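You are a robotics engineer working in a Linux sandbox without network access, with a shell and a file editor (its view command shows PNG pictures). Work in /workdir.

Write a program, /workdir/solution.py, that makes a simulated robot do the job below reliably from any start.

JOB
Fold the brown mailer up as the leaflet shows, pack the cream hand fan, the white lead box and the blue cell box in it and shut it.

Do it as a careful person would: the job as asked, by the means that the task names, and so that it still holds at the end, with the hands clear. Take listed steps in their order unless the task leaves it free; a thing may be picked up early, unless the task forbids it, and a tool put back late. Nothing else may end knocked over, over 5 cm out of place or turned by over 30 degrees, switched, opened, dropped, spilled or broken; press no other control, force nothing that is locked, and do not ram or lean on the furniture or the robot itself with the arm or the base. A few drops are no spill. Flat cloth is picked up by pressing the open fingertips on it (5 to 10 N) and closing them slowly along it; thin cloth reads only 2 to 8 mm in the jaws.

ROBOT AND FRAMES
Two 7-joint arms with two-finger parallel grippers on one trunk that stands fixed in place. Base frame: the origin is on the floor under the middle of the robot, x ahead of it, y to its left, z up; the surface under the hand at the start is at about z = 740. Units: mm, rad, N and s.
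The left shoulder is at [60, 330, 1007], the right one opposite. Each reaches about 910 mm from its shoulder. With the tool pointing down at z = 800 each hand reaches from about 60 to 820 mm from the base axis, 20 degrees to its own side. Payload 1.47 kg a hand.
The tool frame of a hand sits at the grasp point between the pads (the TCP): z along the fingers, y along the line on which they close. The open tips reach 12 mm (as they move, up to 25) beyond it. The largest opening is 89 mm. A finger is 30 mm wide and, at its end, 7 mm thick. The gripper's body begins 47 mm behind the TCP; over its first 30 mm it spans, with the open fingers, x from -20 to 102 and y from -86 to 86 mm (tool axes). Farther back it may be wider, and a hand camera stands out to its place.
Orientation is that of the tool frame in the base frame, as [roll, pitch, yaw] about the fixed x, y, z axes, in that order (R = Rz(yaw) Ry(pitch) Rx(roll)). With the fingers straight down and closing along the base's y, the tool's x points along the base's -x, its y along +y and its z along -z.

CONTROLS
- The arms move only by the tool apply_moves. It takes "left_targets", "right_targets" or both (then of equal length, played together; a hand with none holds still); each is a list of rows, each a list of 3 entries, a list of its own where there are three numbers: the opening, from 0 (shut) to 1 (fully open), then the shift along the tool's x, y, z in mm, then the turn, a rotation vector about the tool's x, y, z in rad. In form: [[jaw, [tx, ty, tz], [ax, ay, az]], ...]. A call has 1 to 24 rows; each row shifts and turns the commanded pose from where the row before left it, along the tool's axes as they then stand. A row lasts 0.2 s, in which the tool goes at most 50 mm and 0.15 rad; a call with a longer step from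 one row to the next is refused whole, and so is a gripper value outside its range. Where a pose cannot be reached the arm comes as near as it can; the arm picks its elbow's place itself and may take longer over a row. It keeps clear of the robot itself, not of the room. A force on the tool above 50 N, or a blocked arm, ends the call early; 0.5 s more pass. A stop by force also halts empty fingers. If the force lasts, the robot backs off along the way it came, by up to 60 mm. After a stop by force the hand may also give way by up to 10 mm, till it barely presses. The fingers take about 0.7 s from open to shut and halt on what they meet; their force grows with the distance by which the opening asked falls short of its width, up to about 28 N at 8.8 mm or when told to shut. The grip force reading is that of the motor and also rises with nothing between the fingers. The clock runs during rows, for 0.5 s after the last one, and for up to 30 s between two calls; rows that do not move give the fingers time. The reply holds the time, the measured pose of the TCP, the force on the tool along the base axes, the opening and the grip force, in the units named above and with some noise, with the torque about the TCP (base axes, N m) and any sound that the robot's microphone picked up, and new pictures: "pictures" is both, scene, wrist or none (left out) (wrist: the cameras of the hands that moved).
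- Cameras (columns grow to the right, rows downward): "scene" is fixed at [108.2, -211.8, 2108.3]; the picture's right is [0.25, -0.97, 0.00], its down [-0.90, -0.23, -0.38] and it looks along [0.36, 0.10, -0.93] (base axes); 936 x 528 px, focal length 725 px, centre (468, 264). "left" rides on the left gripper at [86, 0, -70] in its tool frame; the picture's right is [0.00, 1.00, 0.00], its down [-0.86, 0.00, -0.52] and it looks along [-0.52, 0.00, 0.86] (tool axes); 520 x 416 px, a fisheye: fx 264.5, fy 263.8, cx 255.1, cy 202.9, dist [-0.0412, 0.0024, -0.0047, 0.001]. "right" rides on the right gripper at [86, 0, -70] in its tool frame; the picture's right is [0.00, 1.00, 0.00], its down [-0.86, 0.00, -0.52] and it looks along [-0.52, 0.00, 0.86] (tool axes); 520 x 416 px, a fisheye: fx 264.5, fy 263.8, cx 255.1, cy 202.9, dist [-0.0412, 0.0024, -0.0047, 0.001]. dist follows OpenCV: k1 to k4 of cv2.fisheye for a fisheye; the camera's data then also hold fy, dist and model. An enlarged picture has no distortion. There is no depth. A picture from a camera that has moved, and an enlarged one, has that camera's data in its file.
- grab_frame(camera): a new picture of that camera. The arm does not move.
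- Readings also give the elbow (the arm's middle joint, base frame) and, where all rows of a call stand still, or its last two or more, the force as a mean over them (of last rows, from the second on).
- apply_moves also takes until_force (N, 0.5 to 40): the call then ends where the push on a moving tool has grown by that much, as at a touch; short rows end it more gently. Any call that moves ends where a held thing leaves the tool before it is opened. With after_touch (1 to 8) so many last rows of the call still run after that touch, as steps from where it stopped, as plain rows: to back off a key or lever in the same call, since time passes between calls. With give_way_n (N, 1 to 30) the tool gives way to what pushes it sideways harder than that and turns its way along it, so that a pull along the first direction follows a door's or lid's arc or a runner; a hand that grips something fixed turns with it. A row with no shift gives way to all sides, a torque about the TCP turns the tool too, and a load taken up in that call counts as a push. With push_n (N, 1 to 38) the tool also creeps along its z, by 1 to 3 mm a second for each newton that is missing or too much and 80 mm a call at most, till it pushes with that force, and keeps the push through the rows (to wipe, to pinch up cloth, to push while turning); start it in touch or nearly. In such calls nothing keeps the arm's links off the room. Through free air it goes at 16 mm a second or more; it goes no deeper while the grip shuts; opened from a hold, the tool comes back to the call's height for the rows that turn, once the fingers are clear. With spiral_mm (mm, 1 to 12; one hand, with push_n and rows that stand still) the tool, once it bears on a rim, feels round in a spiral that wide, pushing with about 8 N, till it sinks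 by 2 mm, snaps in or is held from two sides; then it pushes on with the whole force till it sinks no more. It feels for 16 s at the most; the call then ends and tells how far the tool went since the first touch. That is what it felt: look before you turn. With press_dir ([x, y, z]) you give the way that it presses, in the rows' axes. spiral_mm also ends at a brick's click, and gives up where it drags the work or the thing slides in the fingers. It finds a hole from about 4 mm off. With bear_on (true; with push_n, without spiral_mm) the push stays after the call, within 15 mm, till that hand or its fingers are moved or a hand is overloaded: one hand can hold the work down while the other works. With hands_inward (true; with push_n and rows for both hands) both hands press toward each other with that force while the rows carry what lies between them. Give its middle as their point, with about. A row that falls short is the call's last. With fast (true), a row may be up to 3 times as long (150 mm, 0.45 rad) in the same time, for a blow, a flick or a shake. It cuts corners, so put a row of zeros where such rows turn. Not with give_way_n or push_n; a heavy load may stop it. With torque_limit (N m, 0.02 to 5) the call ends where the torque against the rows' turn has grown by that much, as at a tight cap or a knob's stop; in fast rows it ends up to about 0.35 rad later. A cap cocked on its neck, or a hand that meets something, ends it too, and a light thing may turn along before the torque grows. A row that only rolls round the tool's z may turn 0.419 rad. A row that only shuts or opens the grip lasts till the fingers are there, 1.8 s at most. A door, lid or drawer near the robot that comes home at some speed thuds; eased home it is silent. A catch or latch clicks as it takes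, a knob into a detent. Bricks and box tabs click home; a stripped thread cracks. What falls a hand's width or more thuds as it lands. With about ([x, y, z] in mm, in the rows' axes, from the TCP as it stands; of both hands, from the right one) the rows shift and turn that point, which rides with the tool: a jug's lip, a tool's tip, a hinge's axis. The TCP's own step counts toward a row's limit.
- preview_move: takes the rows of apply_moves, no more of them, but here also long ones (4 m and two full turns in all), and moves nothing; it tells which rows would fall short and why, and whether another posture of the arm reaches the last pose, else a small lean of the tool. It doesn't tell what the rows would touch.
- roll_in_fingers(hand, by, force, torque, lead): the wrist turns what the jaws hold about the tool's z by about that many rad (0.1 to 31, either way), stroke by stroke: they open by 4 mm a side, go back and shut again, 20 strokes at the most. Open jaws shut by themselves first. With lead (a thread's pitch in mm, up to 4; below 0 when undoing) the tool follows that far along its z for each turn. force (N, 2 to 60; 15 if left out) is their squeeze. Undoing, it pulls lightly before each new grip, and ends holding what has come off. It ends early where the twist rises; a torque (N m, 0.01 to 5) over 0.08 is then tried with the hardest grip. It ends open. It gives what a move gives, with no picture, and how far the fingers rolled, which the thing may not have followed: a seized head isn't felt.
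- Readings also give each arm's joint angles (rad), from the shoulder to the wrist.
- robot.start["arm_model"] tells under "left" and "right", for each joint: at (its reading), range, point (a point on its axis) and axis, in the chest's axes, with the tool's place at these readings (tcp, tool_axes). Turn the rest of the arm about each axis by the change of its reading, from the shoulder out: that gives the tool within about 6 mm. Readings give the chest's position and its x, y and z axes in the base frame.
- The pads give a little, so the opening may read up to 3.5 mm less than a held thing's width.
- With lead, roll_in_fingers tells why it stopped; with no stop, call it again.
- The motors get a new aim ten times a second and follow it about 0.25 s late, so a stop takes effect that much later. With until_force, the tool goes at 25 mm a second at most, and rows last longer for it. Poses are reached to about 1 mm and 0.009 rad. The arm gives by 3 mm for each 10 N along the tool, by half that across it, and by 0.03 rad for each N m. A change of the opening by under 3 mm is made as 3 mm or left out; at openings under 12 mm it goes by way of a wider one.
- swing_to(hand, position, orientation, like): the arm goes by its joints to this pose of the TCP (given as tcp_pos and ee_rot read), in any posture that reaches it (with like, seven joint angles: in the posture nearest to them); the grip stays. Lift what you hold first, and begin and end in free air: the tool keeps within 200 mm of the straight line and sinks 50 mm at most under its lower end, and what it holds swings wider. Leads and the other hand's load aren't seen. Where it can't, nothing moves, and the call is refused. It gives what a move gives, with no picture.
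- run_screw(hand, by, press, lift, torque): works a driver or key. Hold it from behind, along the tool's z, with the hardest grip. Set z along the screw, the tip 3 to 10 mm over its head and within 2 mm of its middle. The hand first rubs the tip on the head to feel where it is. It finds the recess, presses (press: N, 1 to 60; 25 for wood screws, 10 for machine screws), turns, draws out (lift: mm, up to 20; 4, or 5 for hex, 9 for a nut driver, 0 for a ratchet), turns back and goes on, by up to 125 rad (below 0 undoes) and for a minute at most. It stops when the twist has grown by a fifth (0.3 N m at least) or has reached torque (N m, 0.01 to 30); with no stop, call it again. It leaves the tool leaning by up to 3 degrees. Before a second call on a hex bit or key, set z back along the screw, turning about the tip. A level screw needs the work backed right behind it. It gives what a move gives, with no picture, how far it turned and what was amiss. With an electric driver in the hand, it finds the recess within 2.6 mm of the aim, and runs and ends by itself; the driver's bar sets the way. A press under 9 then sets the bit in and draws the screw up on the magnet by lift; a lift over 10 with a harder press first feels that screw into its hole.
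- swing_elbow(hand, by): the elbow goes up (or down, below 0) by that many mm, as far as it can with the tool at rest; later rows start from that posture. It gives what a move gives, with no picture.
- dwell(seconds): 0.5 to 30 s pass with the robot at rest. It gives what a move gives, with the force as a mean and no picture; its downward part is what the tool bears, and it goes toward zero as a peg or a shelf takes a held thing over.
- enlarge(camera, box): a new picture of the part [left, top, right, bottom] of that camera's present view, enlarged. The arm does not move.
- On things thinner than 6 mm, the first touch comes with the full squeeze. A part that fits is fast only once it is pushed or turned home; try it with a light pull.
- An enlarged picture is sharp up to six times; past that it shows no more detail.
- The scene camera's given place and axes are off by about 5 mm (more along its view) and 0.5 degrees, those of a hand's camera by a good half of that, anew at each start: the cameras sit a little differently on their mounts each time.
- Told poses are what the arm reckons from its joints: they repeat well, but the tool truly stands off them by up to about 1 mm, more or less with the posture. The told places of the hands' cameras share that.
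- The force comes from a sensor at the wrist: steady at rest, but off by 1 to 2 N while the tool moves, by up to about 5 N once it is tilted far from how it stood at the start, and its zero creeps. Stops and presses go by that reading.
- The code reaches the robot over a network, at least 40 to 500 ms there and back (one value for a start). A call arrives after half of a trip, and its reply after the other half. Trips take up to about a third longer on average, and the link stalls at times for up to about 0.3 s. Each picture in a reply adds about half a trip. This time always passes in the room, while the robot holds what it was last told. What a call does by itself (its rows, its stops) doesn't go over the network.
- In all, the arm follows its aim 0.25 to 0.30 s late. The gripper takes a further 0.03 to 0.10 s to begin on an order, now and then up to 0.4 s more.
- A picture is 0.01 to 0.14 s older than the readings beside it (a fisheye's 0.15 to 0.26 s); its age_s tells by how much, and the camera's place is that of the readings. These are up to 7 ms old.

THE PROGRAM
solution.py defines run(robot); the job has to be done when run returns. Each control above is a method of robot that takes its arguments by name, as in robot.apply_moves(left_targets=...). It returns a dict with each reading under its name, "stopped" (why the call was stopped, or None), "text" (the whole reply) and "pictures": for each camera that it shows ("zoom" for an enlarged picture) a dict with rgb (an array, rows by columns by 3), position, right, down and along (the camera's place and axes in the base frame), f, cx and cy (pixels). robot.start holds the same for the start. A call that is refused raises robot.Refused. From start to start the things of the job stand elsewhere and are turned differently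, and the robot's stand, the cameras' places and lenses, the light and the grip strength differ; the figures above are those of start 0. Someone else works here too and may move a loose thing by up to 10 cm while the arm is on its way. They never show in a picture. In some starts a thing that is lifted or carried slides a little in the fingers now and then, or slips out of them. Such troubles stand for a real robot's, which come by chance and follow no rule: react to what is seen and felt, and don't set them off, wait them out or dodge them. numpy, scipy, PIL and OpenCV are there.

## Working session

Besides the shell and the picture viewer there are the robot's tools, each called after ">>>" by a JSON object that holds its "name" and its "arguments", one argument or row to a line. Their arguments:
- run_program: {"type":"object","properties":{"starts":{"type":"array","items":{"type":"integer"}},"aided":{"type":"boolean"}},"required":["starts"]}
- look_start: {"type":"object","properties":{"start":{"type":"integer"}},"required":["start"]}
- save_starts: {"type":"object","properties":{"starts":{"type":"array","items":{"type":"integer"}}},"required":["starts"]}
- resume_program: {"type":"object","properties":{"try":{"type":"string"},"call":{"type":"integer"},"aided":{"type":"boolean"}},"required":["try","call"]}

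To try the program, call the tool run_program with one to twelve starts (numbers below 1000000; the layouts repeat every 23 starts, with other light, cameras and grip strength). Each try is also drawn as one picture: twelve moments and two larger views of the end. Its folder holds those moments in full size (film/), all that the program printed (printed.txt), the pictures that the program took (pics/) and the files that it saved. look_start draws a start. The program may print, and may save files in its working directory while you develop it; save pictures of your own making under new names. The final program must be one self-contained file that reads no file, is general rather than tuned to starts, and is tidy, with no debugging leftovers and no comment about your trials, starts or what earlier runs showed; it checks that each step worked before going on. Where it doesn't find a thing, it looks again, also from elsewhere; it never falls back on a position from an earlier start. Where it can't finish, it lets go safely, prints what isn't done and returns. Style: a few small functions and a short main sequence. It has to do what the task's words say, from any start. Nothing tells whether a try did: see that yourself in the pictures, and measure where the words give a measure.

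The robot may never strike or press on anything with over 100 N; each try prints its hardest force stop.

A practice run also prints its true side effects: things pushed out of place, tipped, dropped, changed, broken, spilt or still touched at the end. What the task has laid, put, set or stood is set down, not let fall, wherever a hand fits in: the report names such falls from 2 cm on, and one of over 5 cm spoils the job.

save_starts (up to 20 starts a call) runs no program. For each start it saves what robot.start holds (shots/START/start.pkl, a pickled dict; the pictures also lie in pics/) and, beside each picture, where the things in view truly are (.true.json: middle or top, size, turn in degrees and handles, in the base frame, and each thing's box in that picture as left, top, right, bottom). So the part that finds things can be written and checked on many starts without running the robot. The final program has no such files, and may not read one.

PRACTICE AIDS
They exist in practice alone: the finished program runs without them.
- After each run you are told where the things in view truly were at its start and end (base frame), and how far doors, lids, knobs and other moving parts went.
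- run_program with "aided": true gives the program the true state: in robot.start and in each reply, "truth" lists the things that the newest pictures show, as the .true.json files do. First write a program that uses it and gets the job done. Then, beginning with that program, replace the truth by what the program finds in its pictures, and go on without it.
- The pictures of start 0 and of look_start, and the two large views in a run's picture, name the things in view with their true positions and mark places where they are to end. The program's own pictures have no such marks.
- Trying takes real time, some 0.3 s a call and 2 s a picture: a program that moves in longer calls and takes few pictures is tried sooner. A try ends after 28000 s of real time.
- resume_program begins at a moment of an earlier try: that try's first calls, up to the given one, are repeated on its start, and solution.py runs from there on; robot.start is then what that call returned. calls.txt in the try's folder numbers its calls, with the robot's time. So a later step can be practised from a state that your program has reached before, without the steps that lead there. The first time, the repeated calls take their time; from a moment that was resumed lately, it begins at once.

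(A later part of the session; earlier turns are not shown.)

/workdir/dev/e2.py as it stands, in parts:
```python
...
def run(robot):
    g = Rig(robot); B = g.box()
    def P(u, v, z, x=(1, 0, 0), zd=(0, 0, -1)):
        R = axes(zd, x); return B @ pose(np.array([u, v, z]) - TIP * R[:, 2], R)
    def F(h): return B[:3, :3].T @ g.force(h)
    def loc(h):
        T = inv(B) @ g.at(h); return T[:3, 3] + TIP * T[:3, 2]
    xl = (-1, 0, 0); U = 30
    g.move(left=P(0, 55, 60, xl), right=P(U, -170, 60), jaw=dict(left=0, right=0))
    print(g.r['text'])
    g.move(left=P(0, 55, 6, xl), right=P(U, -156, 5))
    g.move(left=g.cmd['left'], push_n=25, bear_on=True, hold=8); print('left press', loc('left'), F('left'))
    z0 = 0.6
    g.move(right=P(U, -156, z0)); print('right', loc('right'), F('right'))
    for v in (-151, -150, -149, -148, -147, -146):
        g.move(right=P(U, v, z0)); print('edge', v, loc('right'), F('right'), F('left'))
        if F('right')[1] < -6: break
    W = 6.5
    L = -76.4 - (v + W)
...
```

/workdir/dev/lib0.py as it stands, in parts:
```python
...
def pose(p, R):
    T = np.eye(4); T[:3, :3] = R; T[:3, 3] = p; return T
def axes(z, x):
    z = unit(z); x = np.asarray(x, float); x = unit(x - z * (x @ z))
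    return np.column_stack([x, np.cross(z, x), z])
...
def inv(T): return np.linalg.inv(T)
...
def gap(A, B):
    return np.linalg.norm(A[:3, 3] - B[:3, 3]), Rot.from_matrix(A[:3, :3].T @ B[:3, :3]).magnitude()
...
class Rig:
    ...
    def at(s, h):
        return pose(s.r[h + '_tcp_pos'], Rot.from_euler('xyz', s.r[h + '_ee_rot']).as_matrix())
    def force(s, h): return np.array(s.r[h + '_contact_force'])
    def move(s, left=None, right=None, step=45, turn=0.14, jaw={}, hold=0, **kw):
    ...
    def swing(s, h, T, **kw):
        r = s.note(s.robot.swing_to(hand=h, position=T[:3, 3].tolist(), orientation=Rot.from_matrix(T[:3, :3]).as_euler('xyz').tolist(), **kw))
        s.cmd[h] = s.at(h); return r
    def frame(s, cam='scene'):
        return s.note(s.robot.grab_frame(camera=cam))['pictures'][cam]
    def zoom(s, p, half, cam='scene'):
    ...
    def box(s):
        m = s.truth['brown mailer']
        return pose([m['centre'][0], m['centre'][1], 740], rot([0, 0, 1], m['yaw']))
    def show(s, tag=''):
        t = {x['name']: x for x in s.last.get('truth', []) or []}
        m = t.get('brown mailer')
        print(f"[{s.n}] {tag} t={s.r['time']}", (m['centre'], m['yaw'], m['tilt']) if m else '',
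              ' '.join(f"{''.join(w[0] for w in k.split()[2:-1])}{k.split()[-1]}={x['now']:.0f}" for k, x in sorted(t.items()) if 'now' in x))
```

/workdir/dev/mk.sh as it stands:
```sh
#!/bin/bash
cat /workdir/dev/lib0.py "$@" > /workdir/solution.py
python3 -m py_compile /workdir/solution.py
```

View /workdir/dev/orthos.png

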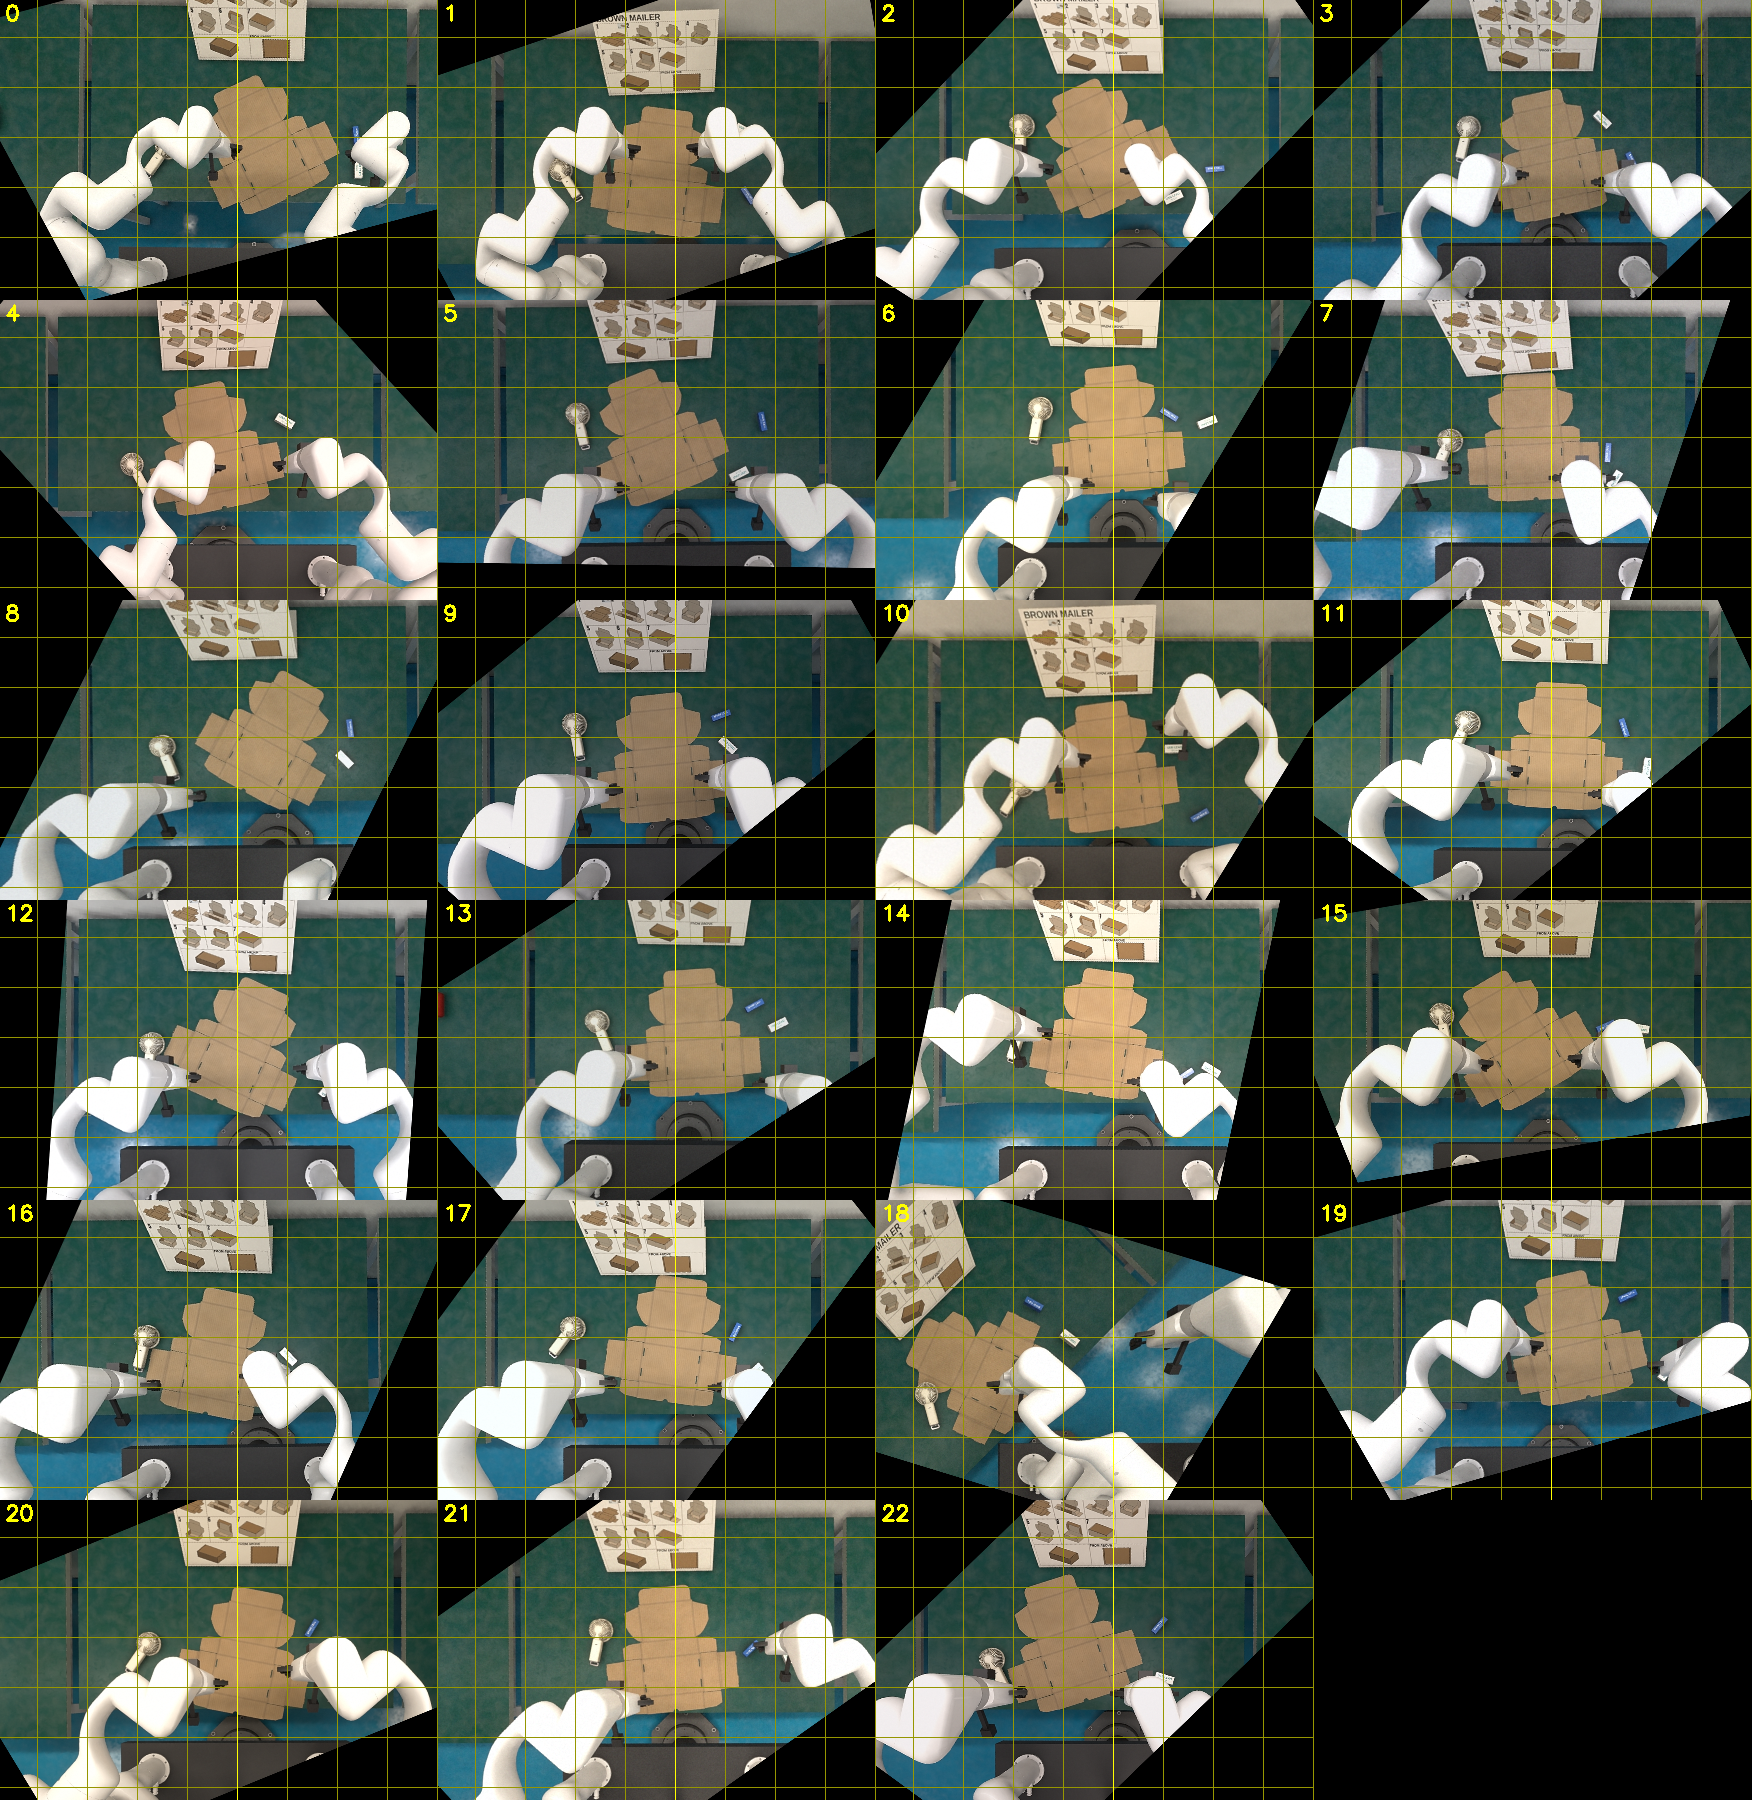

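```bash
cd /workdir; cat >> dev/lib0.py <<'EOF'

PTS = np.array([[0,0,0],[0,0,0],[0,0,293],[52.5,0,293],[-25,0,635.5],[-25,0,635.5],[-101,0,732.5]], float)
LO = np.array([-3.054,-2.024,-3.054,-0.052,-3.054,-1.658,-3.054]); HI = np.array([3.054,2.059,3.054,3.159,3.054,3.106,3.054])
def rodr(a, t):
    K = np.array([[0,-a[2],a[1]],[a[2],0,-a[0]],[-a[1],a[0],0]])
    return np.eye(3) + np.sin(t)*K + (1-np.cos(t))*K@K
def fk(h, q):
    sg = -1 if h == 'left' else 1
    R = np.eye(3); p = np.array([60, -330*sg, 1007.]); P = []; A = []
    for i in range(7):
        a = np.array([0,1,0.]) if i % 2 else np.array([0,0,sg*1.])
        c = R @ PTS[i] + p; P.append(c); A.append(R @ a)
        R = R @ rodr(a, q[i]); p = c - R @ PTS[i]
    return pose(R @ [-101,0,882.3] + p, R @ np.diag([-1,-1,1.])), np.array(P), np.array(A)
def ik(h, T, q, pref=None, it=60):
    q = np.array(q, float)
    for _ in range(it):
        M, P, A = fk(h, q)
        e = np.r_[(T[:3,3]-M[:3,3])/300, Rot.from_matrix(T[:3,:3] @ M[:3,:3].T).as_rotvec()]
        J = np.vstack([np.cross(A, M[:3,3]-P).T/300, A.T])
        Ji = J.T @ np.linalg.inv(J @ J.T + 1e-3*np.eye(6))
        dq = Ji @ e
        if pref is not None:
            w = np.array([0,0.3,1,0,0.5,0,0]); dq += (np.eye(7) - Ji @ J) @ (0.3*w*(pref-q))
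        q += dq * min(1, 0.4/max(1e-9, np.abs(dq).max()))
        if np.abs(dq).max() < 2e-4: break
    return q, np.linalg.norm(e)
def posture(h, T, j3=-0.3):
    sg = -1 if h == 'left' else 1
    d = T[:3,3] - [60, -330*sg, 0]
    q = np.array([sg*np.arctan2(d[1], d[0]), 0.2, 0, 2.1, 0, 0.8, 0])
    best = None
    for j7 in (0, -2, 2):
        q[6] = j7
        r, e = ik(h, T, q, np.array([0,0.2,j3,0,0,0,0]), 150)
        r[[0,2,4,6]] = (r[[0,2,4,6]] + np.pi) % (2*np.pi) - np.pi
        m = min((r-LO).min(), (HI-r).min())
        sc = (e < 0.01) * 10 + min(m, 0.3) - 0.05*abs(r[4])
        if best is None or sc > best[0]: best = (sc, r, e, m)
    return best[1:]
def go(g, h, T, j3=-0.3):
    q, e, m = posture(h, T, j3)
    t0 = g.r['time']
    r = g.swing(h, T, like=q.tolist())
    print('swing', h, np.round(q, 2).tolist(), round(e, 3), round(m, 2), '->', r[h + '_joint angles'], 'dt', round(r['time'] - t0, 1), r['stopped'] or '')
    if gap(g.at(h), T)[0] < 3: g.cmd[h] = T
EOF
python3 - <<'EOF'
import re
s=open('/workdir/dev/e2.py').read()
s=s.replace("""    g.move(left=P(0, 55, 60, xl), right=P(U, -170, 60), jaw=dict(left=0, right=0))
    print(g.r['text'])
    g.move(left=P(0, 55, 6, xl), right=P(U, -156, 5))""","""    xl = (-1, 1, 0)
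    go(g, 'left', P(U - 10, 55, 100, xl)); go(g, 'right', P(U, -170, 100))
    g.move(left=P(U - 10, 55, 16, xl), right=P(U, -156, 15), jaw=dict(left=0, right=0))
    g.move(left=P(U - 10, 55, 5, xl), right=P(U, -156, 5))""")
open('/workdir/dev/e2.py','w').write(s)
EOF
dev/mk.sh dev/e2.py
```

```text
(no output)
```

>>> {"name": "run_program", "arguments": {
  "starts": [5],
  "aided": true
}}

```text
start 5: the program ran to its end; ended at 28 s after 18 calls; force stops 0; side effects: mailer is still touched; picture: runs/008_start5/film.png
truly, at the start (base frame, mm): brown mailer middle [514.0, 52.0, 741.0], turned -69.0 degrees; cream hand fan middle [646.0, 377.0, 761.0], turned -78.0 degrees; brown mailer inside top [518.0, 54.0, 743.0], turned -69.0 degrees; white lead box middle [451.0, -251.0, 750.0], turned 117.0 degrees; blue cell box middle [658.0, -346.0, 751.0], turned -169.0 degrees; brown mailer left wall top middle [445.0, 229.0, 741.0], turned to 0.0 degrees (shut 90.0, open 0.0); brown mailer left outer wall middle [458.0, 194.0, 741.0], turned to 0.0 degrees (shut 90.0, open 0.0); brown mailer left inner wall middle [432.0, 263.0, 741.0], turned to 0.0 degrees (shut 90.0, open 0.0); brown mailer left front ear middle [358.0, 152.0, 741.0], turned to -0.0 degrees (shut 90.0, open 0.0); brown mailer right front ear middle [467.0, -127.0, 741.0], turned to -0.0 degrees (shut 90.0, open 0.0); brown mailer left back ear middle [561.0, 232.0, 741.0], turned to 0.0 degrees (shut 90.0, open 0.0); brown mailer right wall top middle [583.0, -125.0, 741.0], turned to 0.0 degrees (shut 90.0, open 0.0); brown mailer right inner wall middle [596.0, -159.0, 741.0], turned to 0.0 degrees (shut 90.0, open 0.0); brown mailer right outer wall middle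 [569.0, -90.0, 741.0], turned to 0.0 degrees (shut 90.0, open 0.0); brown mailer front wall middle [411.0, 12.0, 741.0], turned to 0.0 degrees (shut 90.0, open 0.0); brown mailer back wall middle [617.0, 92.0, 741.0], turned to -0.0 degrees (shut 90.0, open 0.0)
truly, at the end (base frame, mm): brown mailer middle [516.0, 51.0, 741.0], turned -69.0 degrees; cream hand fan middle [646.0, 377.0, 761.0], turned -78.0 degrees; brown mailer inside top [519.0, 53.0, 743.0], turned -69.0 degrees; white lead box middle [451.0, -251.0, 750.0], turned 117.0 degrees; blue cell box middle [658.0, -346.0, 751.0], turned -169.0 degrees; brown mailer back wall middle [619.0, 92.0, 742.0], turned to 0.0 degrees (shut 90.0, open 0.0); brown mailer front wall middle [413.0, 11.0, 742.0], turned to -0.0 degrees (shut 90.0, open 0.0); brown mailer right front ear middle [468.0, -128.0, 742.0], turned to 0.0 degrees (shut 90.0, open 0.0); brown mailer right back ear middle [672.0, -49.0, 742.0], turned to 0.0 degrees (shut 90.0, open 0.0); brown mailer right outer wall middle [571.0, -91.0, 741.0], turned to 0.0 degrees (shut 90.0, open 0.0); brown mailer lid middle [720.0, 131.0, 742.0], turned to -0.0 degrees (shut 90.0, open 0.0); brown mailer right wall top middle [585.0, -126.0, 742.0], turned to -0.0 degrees (shut 90.0, open 0.0); brown mailer left back ear middle [563.0, 231.0, 742.0], turned to 0.0 degrees (shut 90.0, open 0.0); brown mailer left outer wall middle [460.0, 193.0, 742.0], turned to 0.0 degrees (shut 90.0, open 0.0); brown mailer left front ear middle [359.0, 151.0, 742.0], turned to -0.0 degrees (shut 90.0, open 0.0); brown mailer right lid wing middle [771.0, 8.0, 742.0], turned to 0.0 degrees (shut 90.0, open 0.0)
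truly, parts that move: brown mailer left wall top turns from 90 (shut) to 0 (open) degrees: 0 at the start, 0 to 0 on the way, 0 at the end; brown mailer left outer wall turns from 90 (shut) to 0 (open) degrees: 0 at the start, 0 to 0 on the way, 0 at the end; brown mailer left inner wall turns from 90 (shut) to 0 (open) degrees: 0 at the start, 0 to 0 on the way, 0 at the end; brown mailer left front ear turns from 90 (shut) to 0 (open) degrees: -0 at the start, -0 to -0 on the way, -0 at the end; brown mailer right front ear turns from 90 (shut) to 0 (open) degrees: -0 at the start, -0 to -0 on the way, 0 at the end; brown mailer left back ear turns from 90 (shut) to 0 (open) degrees: 0 at the start, 0 to 0 on the way, 0 at the end; brown mailer right wall top turns from 90 (shut) to 0 (open) degrees: 0 at the start, 0 to 0 on the way, -0 at the end; brown mailer right inner wall turns from 90 (shut) to 0 (open) degrees: 0 at the start, 0 to 0 on the way, 0 at the end
swing left [0.71, 0.49, -0.25, 1.7, 0.14, 0.97, 1.56] 0.0 1.46 -> [0.721, 0.492, -0.265, 1.698, 0.148, 0.972, 1.548] dt 5.6 
swing right [1.06, -0.0, -0.3, 2.36, -0.0, 0.78, 1.97] 0.0 0.8 -> [1.014, 0.0, -0.25, 2.363, -0.002, 0.78, 1.974] dt 5.8 
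left press [21.9 56.8  2.6] [-8.1 -7.2 25.2]
right [  30.1 -156.     1.1] [-0.1 -0.2  0.6]
edge -151 [  29.4 -151.5    0.7] [-0.1 -0.2  0.3] [-7.9 -6.8 24.6]
edge -150 [  30.3 -150.9    1.1] [-0.4 -0.1  0.4] [-7.9 -6.9 25. ]
edge -149 [  29.2 -149.5    0.3] [-0.6 -0.4  0.3] [-7.5 -6.8 24.8]
edge -148 [  29.5 -148.8    1.8] [-0.3 -0.8  2. ] [-7.7 -6.9 24.7]
edge -147 [  29.7 -148.1    2.2] [-0.2 -1.3  2.9] [-7.6 -6.6 24.8]
edge -146 [  29.5 -146.5    2.4] [-0.2 -2.4  4.3] [-7.5 -6.8 24.4]
L 63.099999999999994
3 [  29.3 -146.7    3.8] [-0.2 -0.2  0.3]
6 [  29.5 -146.5    7.9] [-0.4  0.1  0.1]
10 [  29.8 -145.4   11.8] [-0.3  0.1  0.3]
20 [  29.9 -142.7   22.5] [0.1 0.1 0.3]
30 [  29.8 -137.5   33.4] [-0.2 -0.2  0.1]
[18]  t=27.6 ([516.0, 51.0, 741.0], -69.0, 0) bwall=0 fwall=-0 lbear=0 lfear=-0 lowall=0 lid=-0 rbear=0 rfear=0 rlwing=0 rowall=0 rwtop=-0
```

```bash
cd /workdir; d=$(ls -d runs/* | tail -1); head -24 $d/printed.txt | cut -c1-250
```

```text
swing left [0.71, 0.49, -0.25, 1.7, 0.14, 0.97, 1.56] 0.0 1.46 -> [0.721, 0.492, -0.265, 1.698, 0.148, 0.972, 1.548] dt 5.6 
swing right [1.06, -0.0, -0.3, 2.36, -0.0, 0.78, 1.97] 0.0 0.8 -> [1.014, 0.0, -0.25, 2.363, -0.002, 0.78, 1.974] dt 5.8 
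left press [21.9 56.8  2.6] [-8.1 -7.2 25.2]
right [  30.1 -156.     1.1] [-0.1 -0.2  0.6]
edge -151 [  29.4 -151.5    0.7] [-0.1 -0.2  0.3] [-7.9 -6.8 24.6]
edge -150 [  30.3 -150.9    1.1] [-0.4 -0.1  0.4] [-7.9 -6.9 25. ]
edge -149 [  29.2 -149.5    0.3] [-0.6 -0.4  0.3] [-7.5 -6.8 24.8]
edge -148 [  29.5 -148.8    1.8] [-0.3 -0.8  2. ] [-7.7 -6.9 24.7]
edge -147 [  29.7 -148.1    2.2] [-0.2 -1.3  2.9] [-7.6 -6.6 24.8]
edge -146 [  29.5 -146.5    2.4] [-0.2 -2.4  4.3] [-7.5 -6.8 24.4]
L 63.099999999999994
3 [  29.3 -146.7    3.8] [-0.2 -0.2  0.3]
6 [  29.5 -146.5    7.9] [-0.4  0.1  0.1]
10 [  29.8 -145.4   11.8] [-0.3  0.1  0.3]
20 [  29.9 -142.7   22.5] [0.1 0.1 0.3]
30 [  29.8 -137.5   33.4] [-0.2 -0.2  0.1]
[18]  t=27.6 ([516.0, 51.0, 741.0], -69.0, 0) bwall=0 fwall=-0 lbear=0 lfear=-0 lowall=0 lid=-0 rbear=0 rfear=0 rlwing=0 rowall=0 rwtop=-0
```

```bash
cd /workdir; cat >> dev/lib0.py <<'EOF'

def tipz(gapmm): return np.sqrt(55**2 - (gapmm/2 - 8.9)**2) - 29.8
class Ctx:
    def __init__(s, g, B): s.g, s.B = g, B
    def P(s, p, x=(1,0,0), zd=(0,0,-1), gap=0, side=0, off=(0,0,0)):
        """pose that puts the tip (side=0: middle; +-1: pad edge of the finger on tool +-y) at p"""
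        R = axes(zd, x)
        return s.B @ pose(np.array(p, float) - R @ (np.array([0, side*gap/2, tipz(gap)]) + off), R)
    def F(s, h): return s.B[:3,:3].T @ s.g.force(h)
    def loc(s, h, side=0):
        T = inv(s.B) @ s.g.at(h); gp = s.g.r[h + '_finger_gap']
        return T[:3,3] + T[:3,:3] @ [0, side*gp/2, tipz(gp)]
EOF
cat > dev/e2.py <<'EOF'
def run(robot):
    g = Rig(robot); B = g.box(); c = Ctx(g, B); P, F, loc = c.P, c.F, c.loc
    U = 30; xl = (-1, 1, 0)
    def Q(v, z, lean=8):
        a = np.radians(lean)
        return P((U, v, z), (1,0,0), (0, np.sin(a), -np.cos(a)), 88.8, 1)
    go(g, 'left', P((U-20, 58, 100), xl)); go(g, 'right', Q(-150, 100))
    g.move(left=P((U-20, 58, 16), xl), right=Q(-150, 15), jaw=dict(left=0, right=1))
    g.move(left=P((U-20, 58, 4), xl), right=Q(-150, 5))
    g.move(left=g.cmd['left'], push_n=15, bear_on=True, hold=6); print('left press', loc('left'), F('left'))
    g.move(right=Q(-150, -3), until_force=2); print('right', loc('right', 1), F('right'))
    z0 = loc('right', 1)[2] + 0.3
    for v in (-150, -143, -142, -141, -140, -139, -138):
        g.move(right=Q(v, z0)); print('edge', v, loc('right', 1), F('right'), F('left'))
        if F('right')[1] < -6: break
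    L = -76.4 - v
    print('L', L)
    def arc(a, dl=0):
        r = np.radians(a); return Q(-76.4 - (L + dl) * np.cos(r), z0 + (L + dl) * np.sin(r), 8 + a/3)
    for a in (3, 6, 10, 20, 30):
        g.move(right=arc(a, 0), step=3); print(a, loc('right', 1), F('right'))
    g.frame(); g.show()
    if g.truth['brown mailer front wall']['now'] < 10: return
    def push(a, r=45):
        a = np.radians(a)
        return Q(-76.4 - r*np.cos(a) - 1.4*np.sin(a), 1.4 + r*np.sin(a) - 1.4*np.cos(a), 18)
    g.move(right=push(35, 55), step=5); print(loc('right', 1), F('right'))
    g.move(right=push(50, 55), step=5); print(loc('right', 1), F('right'))
    g.frame(); g.show()
    g.move(right=[Q(-150, 50, 18), Q(-150, 100, 18)], step=15); g.frame(); g.show('released')
EOF
dev/mk.sh dev/e2.py
```

```text
(no output)
```

>>> {"name": "run_program", "arguments": {
  "starts": [5],
  "aided": true
}}

```text
start 5: the program ran to its end; ended at 28 s after 19 calls; force stops 0; side effects: mailer is still touched; picture: runs/009_start5/film.png
truly, at the start (base frame, mm): brown mailer middle [514.0, 52.0, 741.0], turned -69.0 degrees; cream hand fan middle [646.0, 377.0, 761.0], turned -78.0 degrees; brown mailer inside top [518.0, 54.0, 743.0], turned -69.0 degrees; white lead box middle [451.0, -251.0, 750.0], turned 117.0 degrees; blue cell box middle [658.0, -346.0, 751.0], turned -169.0 degrees; brown mailer left wall top middle [445.0, 229.0, 741.0], turned to 0.0 degrees (shut 90.0, open 0.0); brown mailer left outer wall middle [458.0, 194.0, 741.0], turned to 0.0 degrees (shut 90.0, open 0.0); brown mailer left inner wall middle [432.0, 263.0, 741.0], turned to 0.0 degrees (shut 90.0, open 0.0); brown mailer left front ear middle [358.0, 152.0, 741.0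], turned to -0.0 degrees (shut 90.0, open 0.0); brown mailer right front ear middle [467.0, -127.0, 741.0], turned to -0.0 degrees (shut 90.0, open 0.0); brown mailer left back ear middle [561.0, 232.0, 741.0], turned to 0.0 degrees (shut 90.0, open 0.0); brown mailer right wall top middle [583.0, -125.0, 741.0], turned to 0.0 degrees (shut 90.0, open 0.0); brown mailer right inner wall middle [596.0, -159.0, 741.0], turned to 0.0 degrees (shut 90.0, open 0.0); brown mailer right outer wall middle [569.0, -90.0, 741.0], turned to 0.0 degrees (shut 90.0, open 0.0); brown mailer front wall middle [411.0, 12.0, 741.0], turned to 0.0 degrees (shut 90.0, open 0.0); brown mailer back wall middle [617.0, 92.0, 741.0], turned to -0.0 degrees (shut 90.0, open 0.0)
truly, at the end (base frame, mm): brown mailer middle [518.0, 52.0, 741.0], turned -69.0 degrees; cream hand fan middle [646.0, 377.0, 761.0], turned -78.0 degrees; brown mailer inside top [522.0, 54.0, 743.0], turned -69.0 degrees; white lead box middle [451.0, -251.0, 750.0], turned 117.0 degrees; blue cell box middle [658.0, -346.0, 751.0], turned -169.0 degrees; brown mailer back wall middle [621.0, 92.0, 741.0], turned to 0.0 degrees (shut 90.0, open 0.0); brown mailer front wall middle [415.0, 13.0, 742.0], turned to -0.0 degrees (shut 90.0, open 0.0); brown mailer right front ear middle [470.0, -127.0, 742.0], turned to 0.0 degrees (shut 90.0, open 0.0); brown mailer right back ear middle [674.0, -48.0, 742.0], turned to 0.0 degrees (shut 90.0, open 0.0); brown mailer right outer wall middle [573.0, -90.0, 742.0], turned to 0.0 degrees (shut 90.0, open 0.0); brown mailer lid middle [723.0, 132.0, 742.0], turned to -0.0 degrees (shut 90.0, open 0.0); brown mailer left back ear middle [566.0, 232.0, 742.0], turned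 to 0.0 degrees (shut 90.0, open 0.0); brown mailer left outer wall middle [463.0, 195.0, 742.0], turned to 0.0 degrees (shut 90.0, open 0.0); brown mailer left front ear middle [362.0, 153.0, 742.0], turned to 0.0 degrees (shut 90.0, open 0.0); brown mailer right wall top middle [587.0, -125.0, 742.0], turned to -0.0 degrees (shut 90.0, open 0.0); brown mailer right lid wing middle [773.0, 9.0, 742.0], turned to 0.0 degrees (shut 90.0, open 0.0)
truly, parts that move: brown mailer left wall top turns from 90 (shut) to 0 (open) degrees: 0 at the start, 0 to 0 on the way, 0 at the end; brown mailer left outer wall turns from 90 (shut) to 0 (open) degrees: 0 at the start, 0 to 0 on the way, 0 at the end; brown mailer left inner wall turns from 90 (shut) to 0 (open) degrees: 0 at the start, 0 to 0 on the way, 0 at the end; brown mailer left front ear turns from 90 (shut) to 0 (open) degrees: -0 at the start, -0 to -0 on the way, 0 at the end; brown mailer right front ear turns from 90 (shut) to 0 (open) degrees: -0 at the start, -0 to -0 on the way, 0 at the end; brown mailer left back ear turns from 90 (shut) to 0 (open) degrees: 0 at the start, 0 to 0 on the way, 0 at the end; brown mailer right wall top turns from 90 (shut) to 0 (open) degrees: 0 at the start, 0 to 0 on the way, -0 at the end; brown mailer right inner wall turns from 90 (shut) to 0 (open) degrees: 0 at the start, 0 to 0 on the way, 0 at the end
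swing left [0.7, 0.47, -0.25, 1.73, 0.14, 0.96, 1.54] 0.0 1.43 -> [0.702, 0.475, -0.258, 1.724, 0.143, 0.965, 1.541] dt 5.6 
swing right [1.03, 0.12, -0.3, 2.28, -0.03, 0.61, 1.95] 0.0 0.87 -> [1.065, 0.12, -0.337, 2.283, -0.023, 0.616, 1.953] dt 5.7 
left press [11.2 59.2  2.7] [-2.5 -2.4 12.9]
STOPPED 6 stopped in row 1 (right hand): the force on the tool changed by as much as was asked; the commanded pose now lies on the row's line, as far along as the tool got
right [  29.9 -150.4    1. ] [-0.2  0.2  0.5]
edge -150 [  29.5 -150.1    1.3] [-0.4  0.   0.8] [-2.9 -2.8 14.1]
edge -143 [  30.4 -143.3    0.7] [ 0.  -0.5  0.8] [-3.  -3.1 14.9]
edge -142 [  30.4 -143.2    0.7] [ 0.9 -1.9  0.9] [-3.1 -2.7 14.4]
edge -141 [  30.4 -143.     0.7] [ 0.5 -3.3  1.6] [-2.8 -2.5 14.3]
edge -140 [  30.4 -142.2    0.6] [ 0.3 -3.7  1.6] [-3.7 -3.3 16.1]
edge -139 [  30.4 -141.3    0.5] [-0.1 -4.5  2.4] [-2.2 -1.4 14.8]
edge -138 [  30.4 -141.3    0.5] [ 0.  -5.5  2.7] [-2.6 -1.7 14.9]
L 61.599999999999994
3 [  30.5 -140.6    2.8] [ 0.1 -4.8 -0.5]
6 [  30.7 -140.     6.1] [-0.1 -3.9 -0.8]
10 [  30.5 -139.4    9.3] [ 0.9 -4.5 -1.5]
20 [  30.2 -133.5   22.5] [0.  0.  0.6]
30 [  30.4 -129.4   32. ] [-0.4  0.4  0.4]
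[19]  t=28.3 ([518.0, 52.0, 741.0], -69.0, 0) bwall=0 fwall=-0 lbear=0 lfear=0 lowall=0 lid=-0 rbear=0 rfear=0 rlwing=0 rowall=0 rwtop=-0
```

```bash
cd /workdir; cat > dev/e2.py <<'EOF'
def run(robot):
    g = Rig(robot); B = g.box(); c = Ctx(g, B); P, F, loc = c.P, c.F, c.loc
    U = 55
    def Q(v, z, lean=8):
        a = np.radians(lean)
        return P((U, v, z), (1,0,0), (0, np.sin(a), -np.cos(a)), 88.8, 1)
    def Hh(z): return P((-15, -45, z), (0, 1, 0), (np.sin(0.45), 0, -np.cos(0.45)))
    def Hh(z): return P((-15, -50, z), (-1, 0.3, 0), (np.sin(0.45), 0, -np.cos(0.45)))
    go(g, 'left', Hh(100)); go(g, 'right', Q(-150, 100))
    g.move(left=Hh(20), right=Q(-150, 15), jaw=dict(left=0, right=1))
    g.move(left=Hh(0), until_force=3); print('left touch', loc('left'), F('left'))
    zt = loc('left')[2]
    g.move(left=Hh(zt - 9), step=3, hold=2); print('left press', loc('left'), F('left'))
    g.move(right=Q(-150, 5))
    z0 = 1.0
    for v in (-150, -143, -141, -139, -138, -137, -136):
        g.move(right=Q(v, z0)); print('edge', v, loc('right', 1), F('right'), F('left'))
        if F('right')[1] < -6: break
    L = -76.4 - v
    print('L', L)
    def arc(a, dl=0):
        r = np.radians(a); return Q(-76.4 - (L + dl) * np.cos(r), z0 + (L + dl) * np.sin(r), 8 + a/3)
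    for a in (4, 8, 12, 16, 20, 30):
        g.move(right=arc(a, 0), step=3); print(a, loc('right', 1), F('right'), F('left'))
        if a in (8, 16): g.frame('right'); g.show()
    g.zoom(B[:3,3], 220); g.show()
    if g.truth['brown mailer front wall']['now'] < 10: return
    def push(a, r=45):
        a = np.radians(a)
        return Q(-76.4 - r*np.cos(a) - 1.4*np.sin(a), 1.4 + r*np.sin(a) - 1.4*np.cos(a), 18)
    g.move(right=push(35, 55), step=5); print(loc('right', 1), F('right'))
    g.move(right=push(50, 55), step=5); print(loc('right', 1), F('right'))
    g.frame(); g.show()
    g.move(right=[Q(-150, 50, 18), Q(-150, 100, 18)], step=15); g.frame(); g.show('released')
EOF
dev/mk.sh dev/e2.py
```

```text
(no output)
```

>>> {"name": "run_program", "arguments": {
  "starts": [5],
  "aided": true
}}

```text
start 5: the program ran to its end; ended at 29 s after 22 calls; force stops 0; side effects: mailer is still touched; picture: runs/010_start5/film.png
truly, at the start (base frame, mm): brown mailer middle [514.0, 52.0, 741.0], turned -69.0 degrees; cream hand fan middle [646.0, 377.0, 761.0], turned -78.0 degrees; brown mailer inside top [518.0, 54.0, 743.0], turned -69.0 degrees; white lead box middle [451.0, -251.0, 750.0], turned 117.0 degrees; blue cell box middle [658.0, -346.0, 751.0], turned -169.0 degrees; brown mailer left wall top middle [445.0, 229.0, 741.0], turned to 0.0 degrees (shut 90.0, open 0.0); brown mailer left outer wall middle [458.0, 194.0, 741.0], turned to 0.0 degrees (shut 90.0, open 0.0); brown mailer left inner wall middle [432.0, 263.0, 741.0], turned to 0.0 degrees (shut 90.0, open 0.0); brown mailer left front ear middle [358.0, 152.0, 741.0], turned to -0.0 degrees (shut 90.0, open 0.0); brown mailer right front ear middle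 [467.0, -127.0, 741.0], turned to -0.0 degrees (shut 90.0, open 0.0); brown mailer left back ear middle [561.0, 232.0, 741.0], turned to 0.0 degrees (shut 90.0, open 0.0); brown mailer right wall top middle [583.0, -125.0, 741.0], turned to 0.0 degrees (shut 90.0, open 0.0); brown mailer right inner wall middle [596.0, -159.0, 741.0], turned to 0.0 degrees (shut 90.0, open 0.0); brown mailer right outer wall middle [569.0, -90.0, 741.0], turned to 0.0 degrees (shut 90.0, open 0.0); brown mailer front wall middle [411.0, 12.0, 741.0], turned to 0.0 degrees (shut 90.0, open 0.0); brown mailer back wall middle [617.0, 92.0, 741.0], turned to -0.0 degrees (shut 90.0, open 0.0)
truly, at the end (base frame, mm): brown mailer middle [515.0, 52.0, 741.0], turned -69.0 degrees; cream hand fan middle [646.0, 377.0, 761.0], turned -78.0 degrees; brown mailer inside top [519.0, 53.0, 743.0], turned -69.0 degrees; white lead box middle [451.0, -251.0, 750.0], turned 117.0 degrees; blue cell box middle [658.0, -346.0, 751.0], turned -169.0 degrees; brown mailer front wall middle [412.0, 11.0, 741.0], turned to 0.0 degrees (shut 90.0, open 0.0); brown mailer right front ear middle [468.0, -128.0, 742.0], turned to 0.0 degrees (shut 90.0, open 0.0); brown mailer left outer wall middle [459.0, 194.0, 741.0], turned to 0.0 degrees (shut 90.0, open 0.0); brown mailer left front ear middle [359.0, 151.0, 742.0], turned to 0.0 degrees (shut 90.0, open 0.0); brown mailer right outer wall middle [571.0, -90.0, 742.0], turned to 0.0 degrees (shut 90.0, open 0.0); brown mailer back wall middle [618.0, 92.0, 741.0], turned to -0.0 degrees (shut 90.0, open 0.0); brown mailer right wall top middle [584.0, -125.0, 742.0], turned to -0.0 degrees (shut 90.0, open 0.0); brown mailer left wall top middle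 [446.0, 228.0, 742.0], turned to -0.0 degrees (shut 90.0, open 0.0); brown mailer right inner wall middle [598.0, -159.0, 742.0], turned to -0.0 degrees (shut 90.0, open 0.0); brown mailer left back ear middle [562.0, 231.0, 742.0], turned to 0.0 degrees (shut 90.0, open 0.0); brown mailer left inner wall middle [432.0, 263.0, 742.0], turned to -0.0 degrees (shut 90.0, open 0.0)
truly, parts that move: brown mailer left wall top turns from 90 (shut) to 0 (open) degrees: 0 at the start, 0 to 0 on the way, -0 at the end; brown mailer left outer wall turns from 90 (shut) to 0 (open) degrees: 0 at the start, 0 to 0 on the way, 0 at the end; brown mailer left inner wall turns from 90 (shut) to 0 (open) degrees: 0 at the start, 0 to 0 on the way, -0 at the end; brown mailer left front ear turns from 90 (shut) to 0 (open) degrees: -0 at the start, -0 to -0 on the way, 0 at the end; brown mailer right front ear turns from 90 (shut) to 0 (open) degrees: -0 at the start, -0 to -0 on the way, 0 at the end; brown mailer left back ear turns from 90 (shut) to 0 (open) degrees: 0 at the start, 0 to 0 on the way, 0 at the end; brown mailer right wall top turns from 90 (shut) to 0 (open) degrees: 0 at the start, 0 to 0 on the way, -0 at the end; brown mailer right inner wall turns from 90 (shut) to 0 (open) degrees: 0 at the start, 0 to 0 on the way, -0 at the end
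swing left [0.83, 0.05, -0.27, 2.43, 0.77, 0.4, 1.51] 0.0 0.73 -> [0.656, 0.044, -0.093, 2.431, 0.761, 0.398, 1.511] dt 5.5 
swing right [0.98, 0.09, -0.3, 2.32, -0.03, 0.6, 1.9] 0.0 0.84 -> [1.014, 0.094, -0.339, 2.316, -0.019, 0.604, 1.902] dt 5.7 
STOPPED 4 stopped in row 1 (left hand): the force on the tool changed by as much as was asked; the commanded pose now lies on the row's line, as far along as the tool got
left touch [-15.2 -49.5   9.6] [-0.1 -0.3  1.5]
OFF 5 left 8.1 0.006 ["left joints allow a turn about the tool's z of: [6.109, -2.094]"]
left press [-15.1 -49.5   8.7] [-4.3 -3.8 17.6]
edge -150 [  55.5 -150.3    1.3] [-0.5  0.2  0.9] [-4.4 -3.9 17.7]
edge -143 [  55.7 -142.9    1.7] [-0.1 -0.1  1. ] [-4.3 -3.8 17.8]
edge -141 [  55.1 -141.7    2.6] [-0.7 -1.5  3.8] [-4.1 -3.8 17.5]
edge -139 [  55.2 -140.5    3. ] [-0.4 -2.6  4.7] [-4.6 -3.9 18. ]
edge -138 [  55.1 -140.     3. ] [-0.4 -3.   5.4] [-4.  -3.4 17.1]
edge -137 [  55.1 -138.5    3.2] [-0.5 -2.7  4.6] [-4.3 -3.7 17.6]
edge -136 [  55.1 -137.2    3.3] [-0.5 -2.4  4.6] [-4.3 -3.8 17.7]
L 59.599999999999994
4 [  55.6 -136.6    5.1] [-0.4  0.1  0.4] [-4.1 -3.5 17.3]
8 [  55.7 -135.4    9.6] [0.2 0.2 0.3] [-4.4 -3.9 18.1]
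[16]  t=24.4 ([515.0, 52.0, 741.0], -69.0, 0) bwall=-0 fwall=0 lbear=0 lfear=0 liwall=-0 lowall=0 lwtop=-0 rfear=0 riwall=-0 rowall=0 rwtop=-0
12 [  55.5 -134.6   14.1] [-0.2  0.2  0.1] [-4.5 -3.9 18.1]
16 [  55.7 -133.8   18.4] [-0.2  0.2  0.5] [-4.8 -4.2 18.5]
[19]  t=26.5 ([515.0, 52.0, 741.0], -69.0, 0) bwall=-0 fwall=0 lbear=0 lfear=0 liwall=-0 lowall=0 lwtop=-0 rfear=0 riwall=-0 rowall=0 rwtop=-0
20 [  55.7 -132.9   21.6] [0.  0.1 0.5] [-4.1 -3.6 17.7]
30 [  55.8 -127.7   31.4] [-0.   0.5  0.4] [-4.1 -3.8 17.7]
[22]  t=29.2 ([515.0, 52.0, 741.0], -69.0, 0) bwall=-0 fwall=0 lbear=0 lfear=0 liwall=-0 lowall=0 lwtop=-0 rfear=0 riwall=-0 rowall=0 rwtop=-0
```

```bash
cd /workdir; cat > dev/e2.py <<'EOF'
def run(robot):
    g = Rig(robot); B = g.box(); c = Ctx(g, B); P, F, loc = c.P, c.F, c.loc
    U = 55
    def Q(v, z, lean=4):
        a = np.radians(lean)
        return P((U, v, z), (1,0,0), (0, np.sin(a), -np.cos(a)), 88.8, 1)
    def Hh(z): return P((-15, -35, z), (-1, 0.3, 0), (np.sin(0.45), 0, -np.cos(0.45)))
    go(g, 'left', Hh(100)); go(g, 'right', Q(-150, 100))
    g.move(left=Hh(20), right=Q(-150, 15), jaw=dict(left=0, right=1))
    g.move(left=Hh(-4), right=Q(-150, -1), step=4, hold=2); print('left press', loc('left'), F('left'), loc('right', 1), F('right'))
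    z0 = -1.0
    for v in (-144, -142, -140, -138, -137, -136):
        g.move(right=Q(v, z0)); print('edge', v, loc('right', 1), F('right'), F('left'))
        if F('right')[1] < -6: break
    L = -76.4 - v
    print('L', L)
    def arc(a, dl=0):
        r = np.radians(a); return Q(-76.4 - (L + dl) * np.cos(r), z0 + (L + dl) * np.sin(r), min(4 + a*1.5, 40))
    for a in (4, 8, 12, 16, 20, 30):
        g.move(right=arc(a, 0), step=3); print(a, loc('right', 1), F('right'), F('left'))
        if a in (8, 16): g.frame('right'); g.show()
    g.zoom(B[:3,3], 220); g.show()
    if g.truth['brown mailer front wall']['now'] < 10: return
    def push(a, r=45):
        a = np.radians(a)
        return Q(-76.4 - r*np.cos(a) - 1.4*np.sin(a), 1.4 + r*np.sin(a) - 1.4*np.cos(a), 40)
    g.move(right=push(35, 55), step=5); print(loc('right', 1), F('right'))
    g.move(right=push(50, 55), step=5); print(loc('right', 1), F('right'))
    g.frame(); g.show()
    g.move(right=[Q(-150, 50, 40), Q(-150, 100, 40)], step=15); g.frame(); g.show('released')
EOF
dev/mk.sh dev/e2.py
```

```text
(no output)
```

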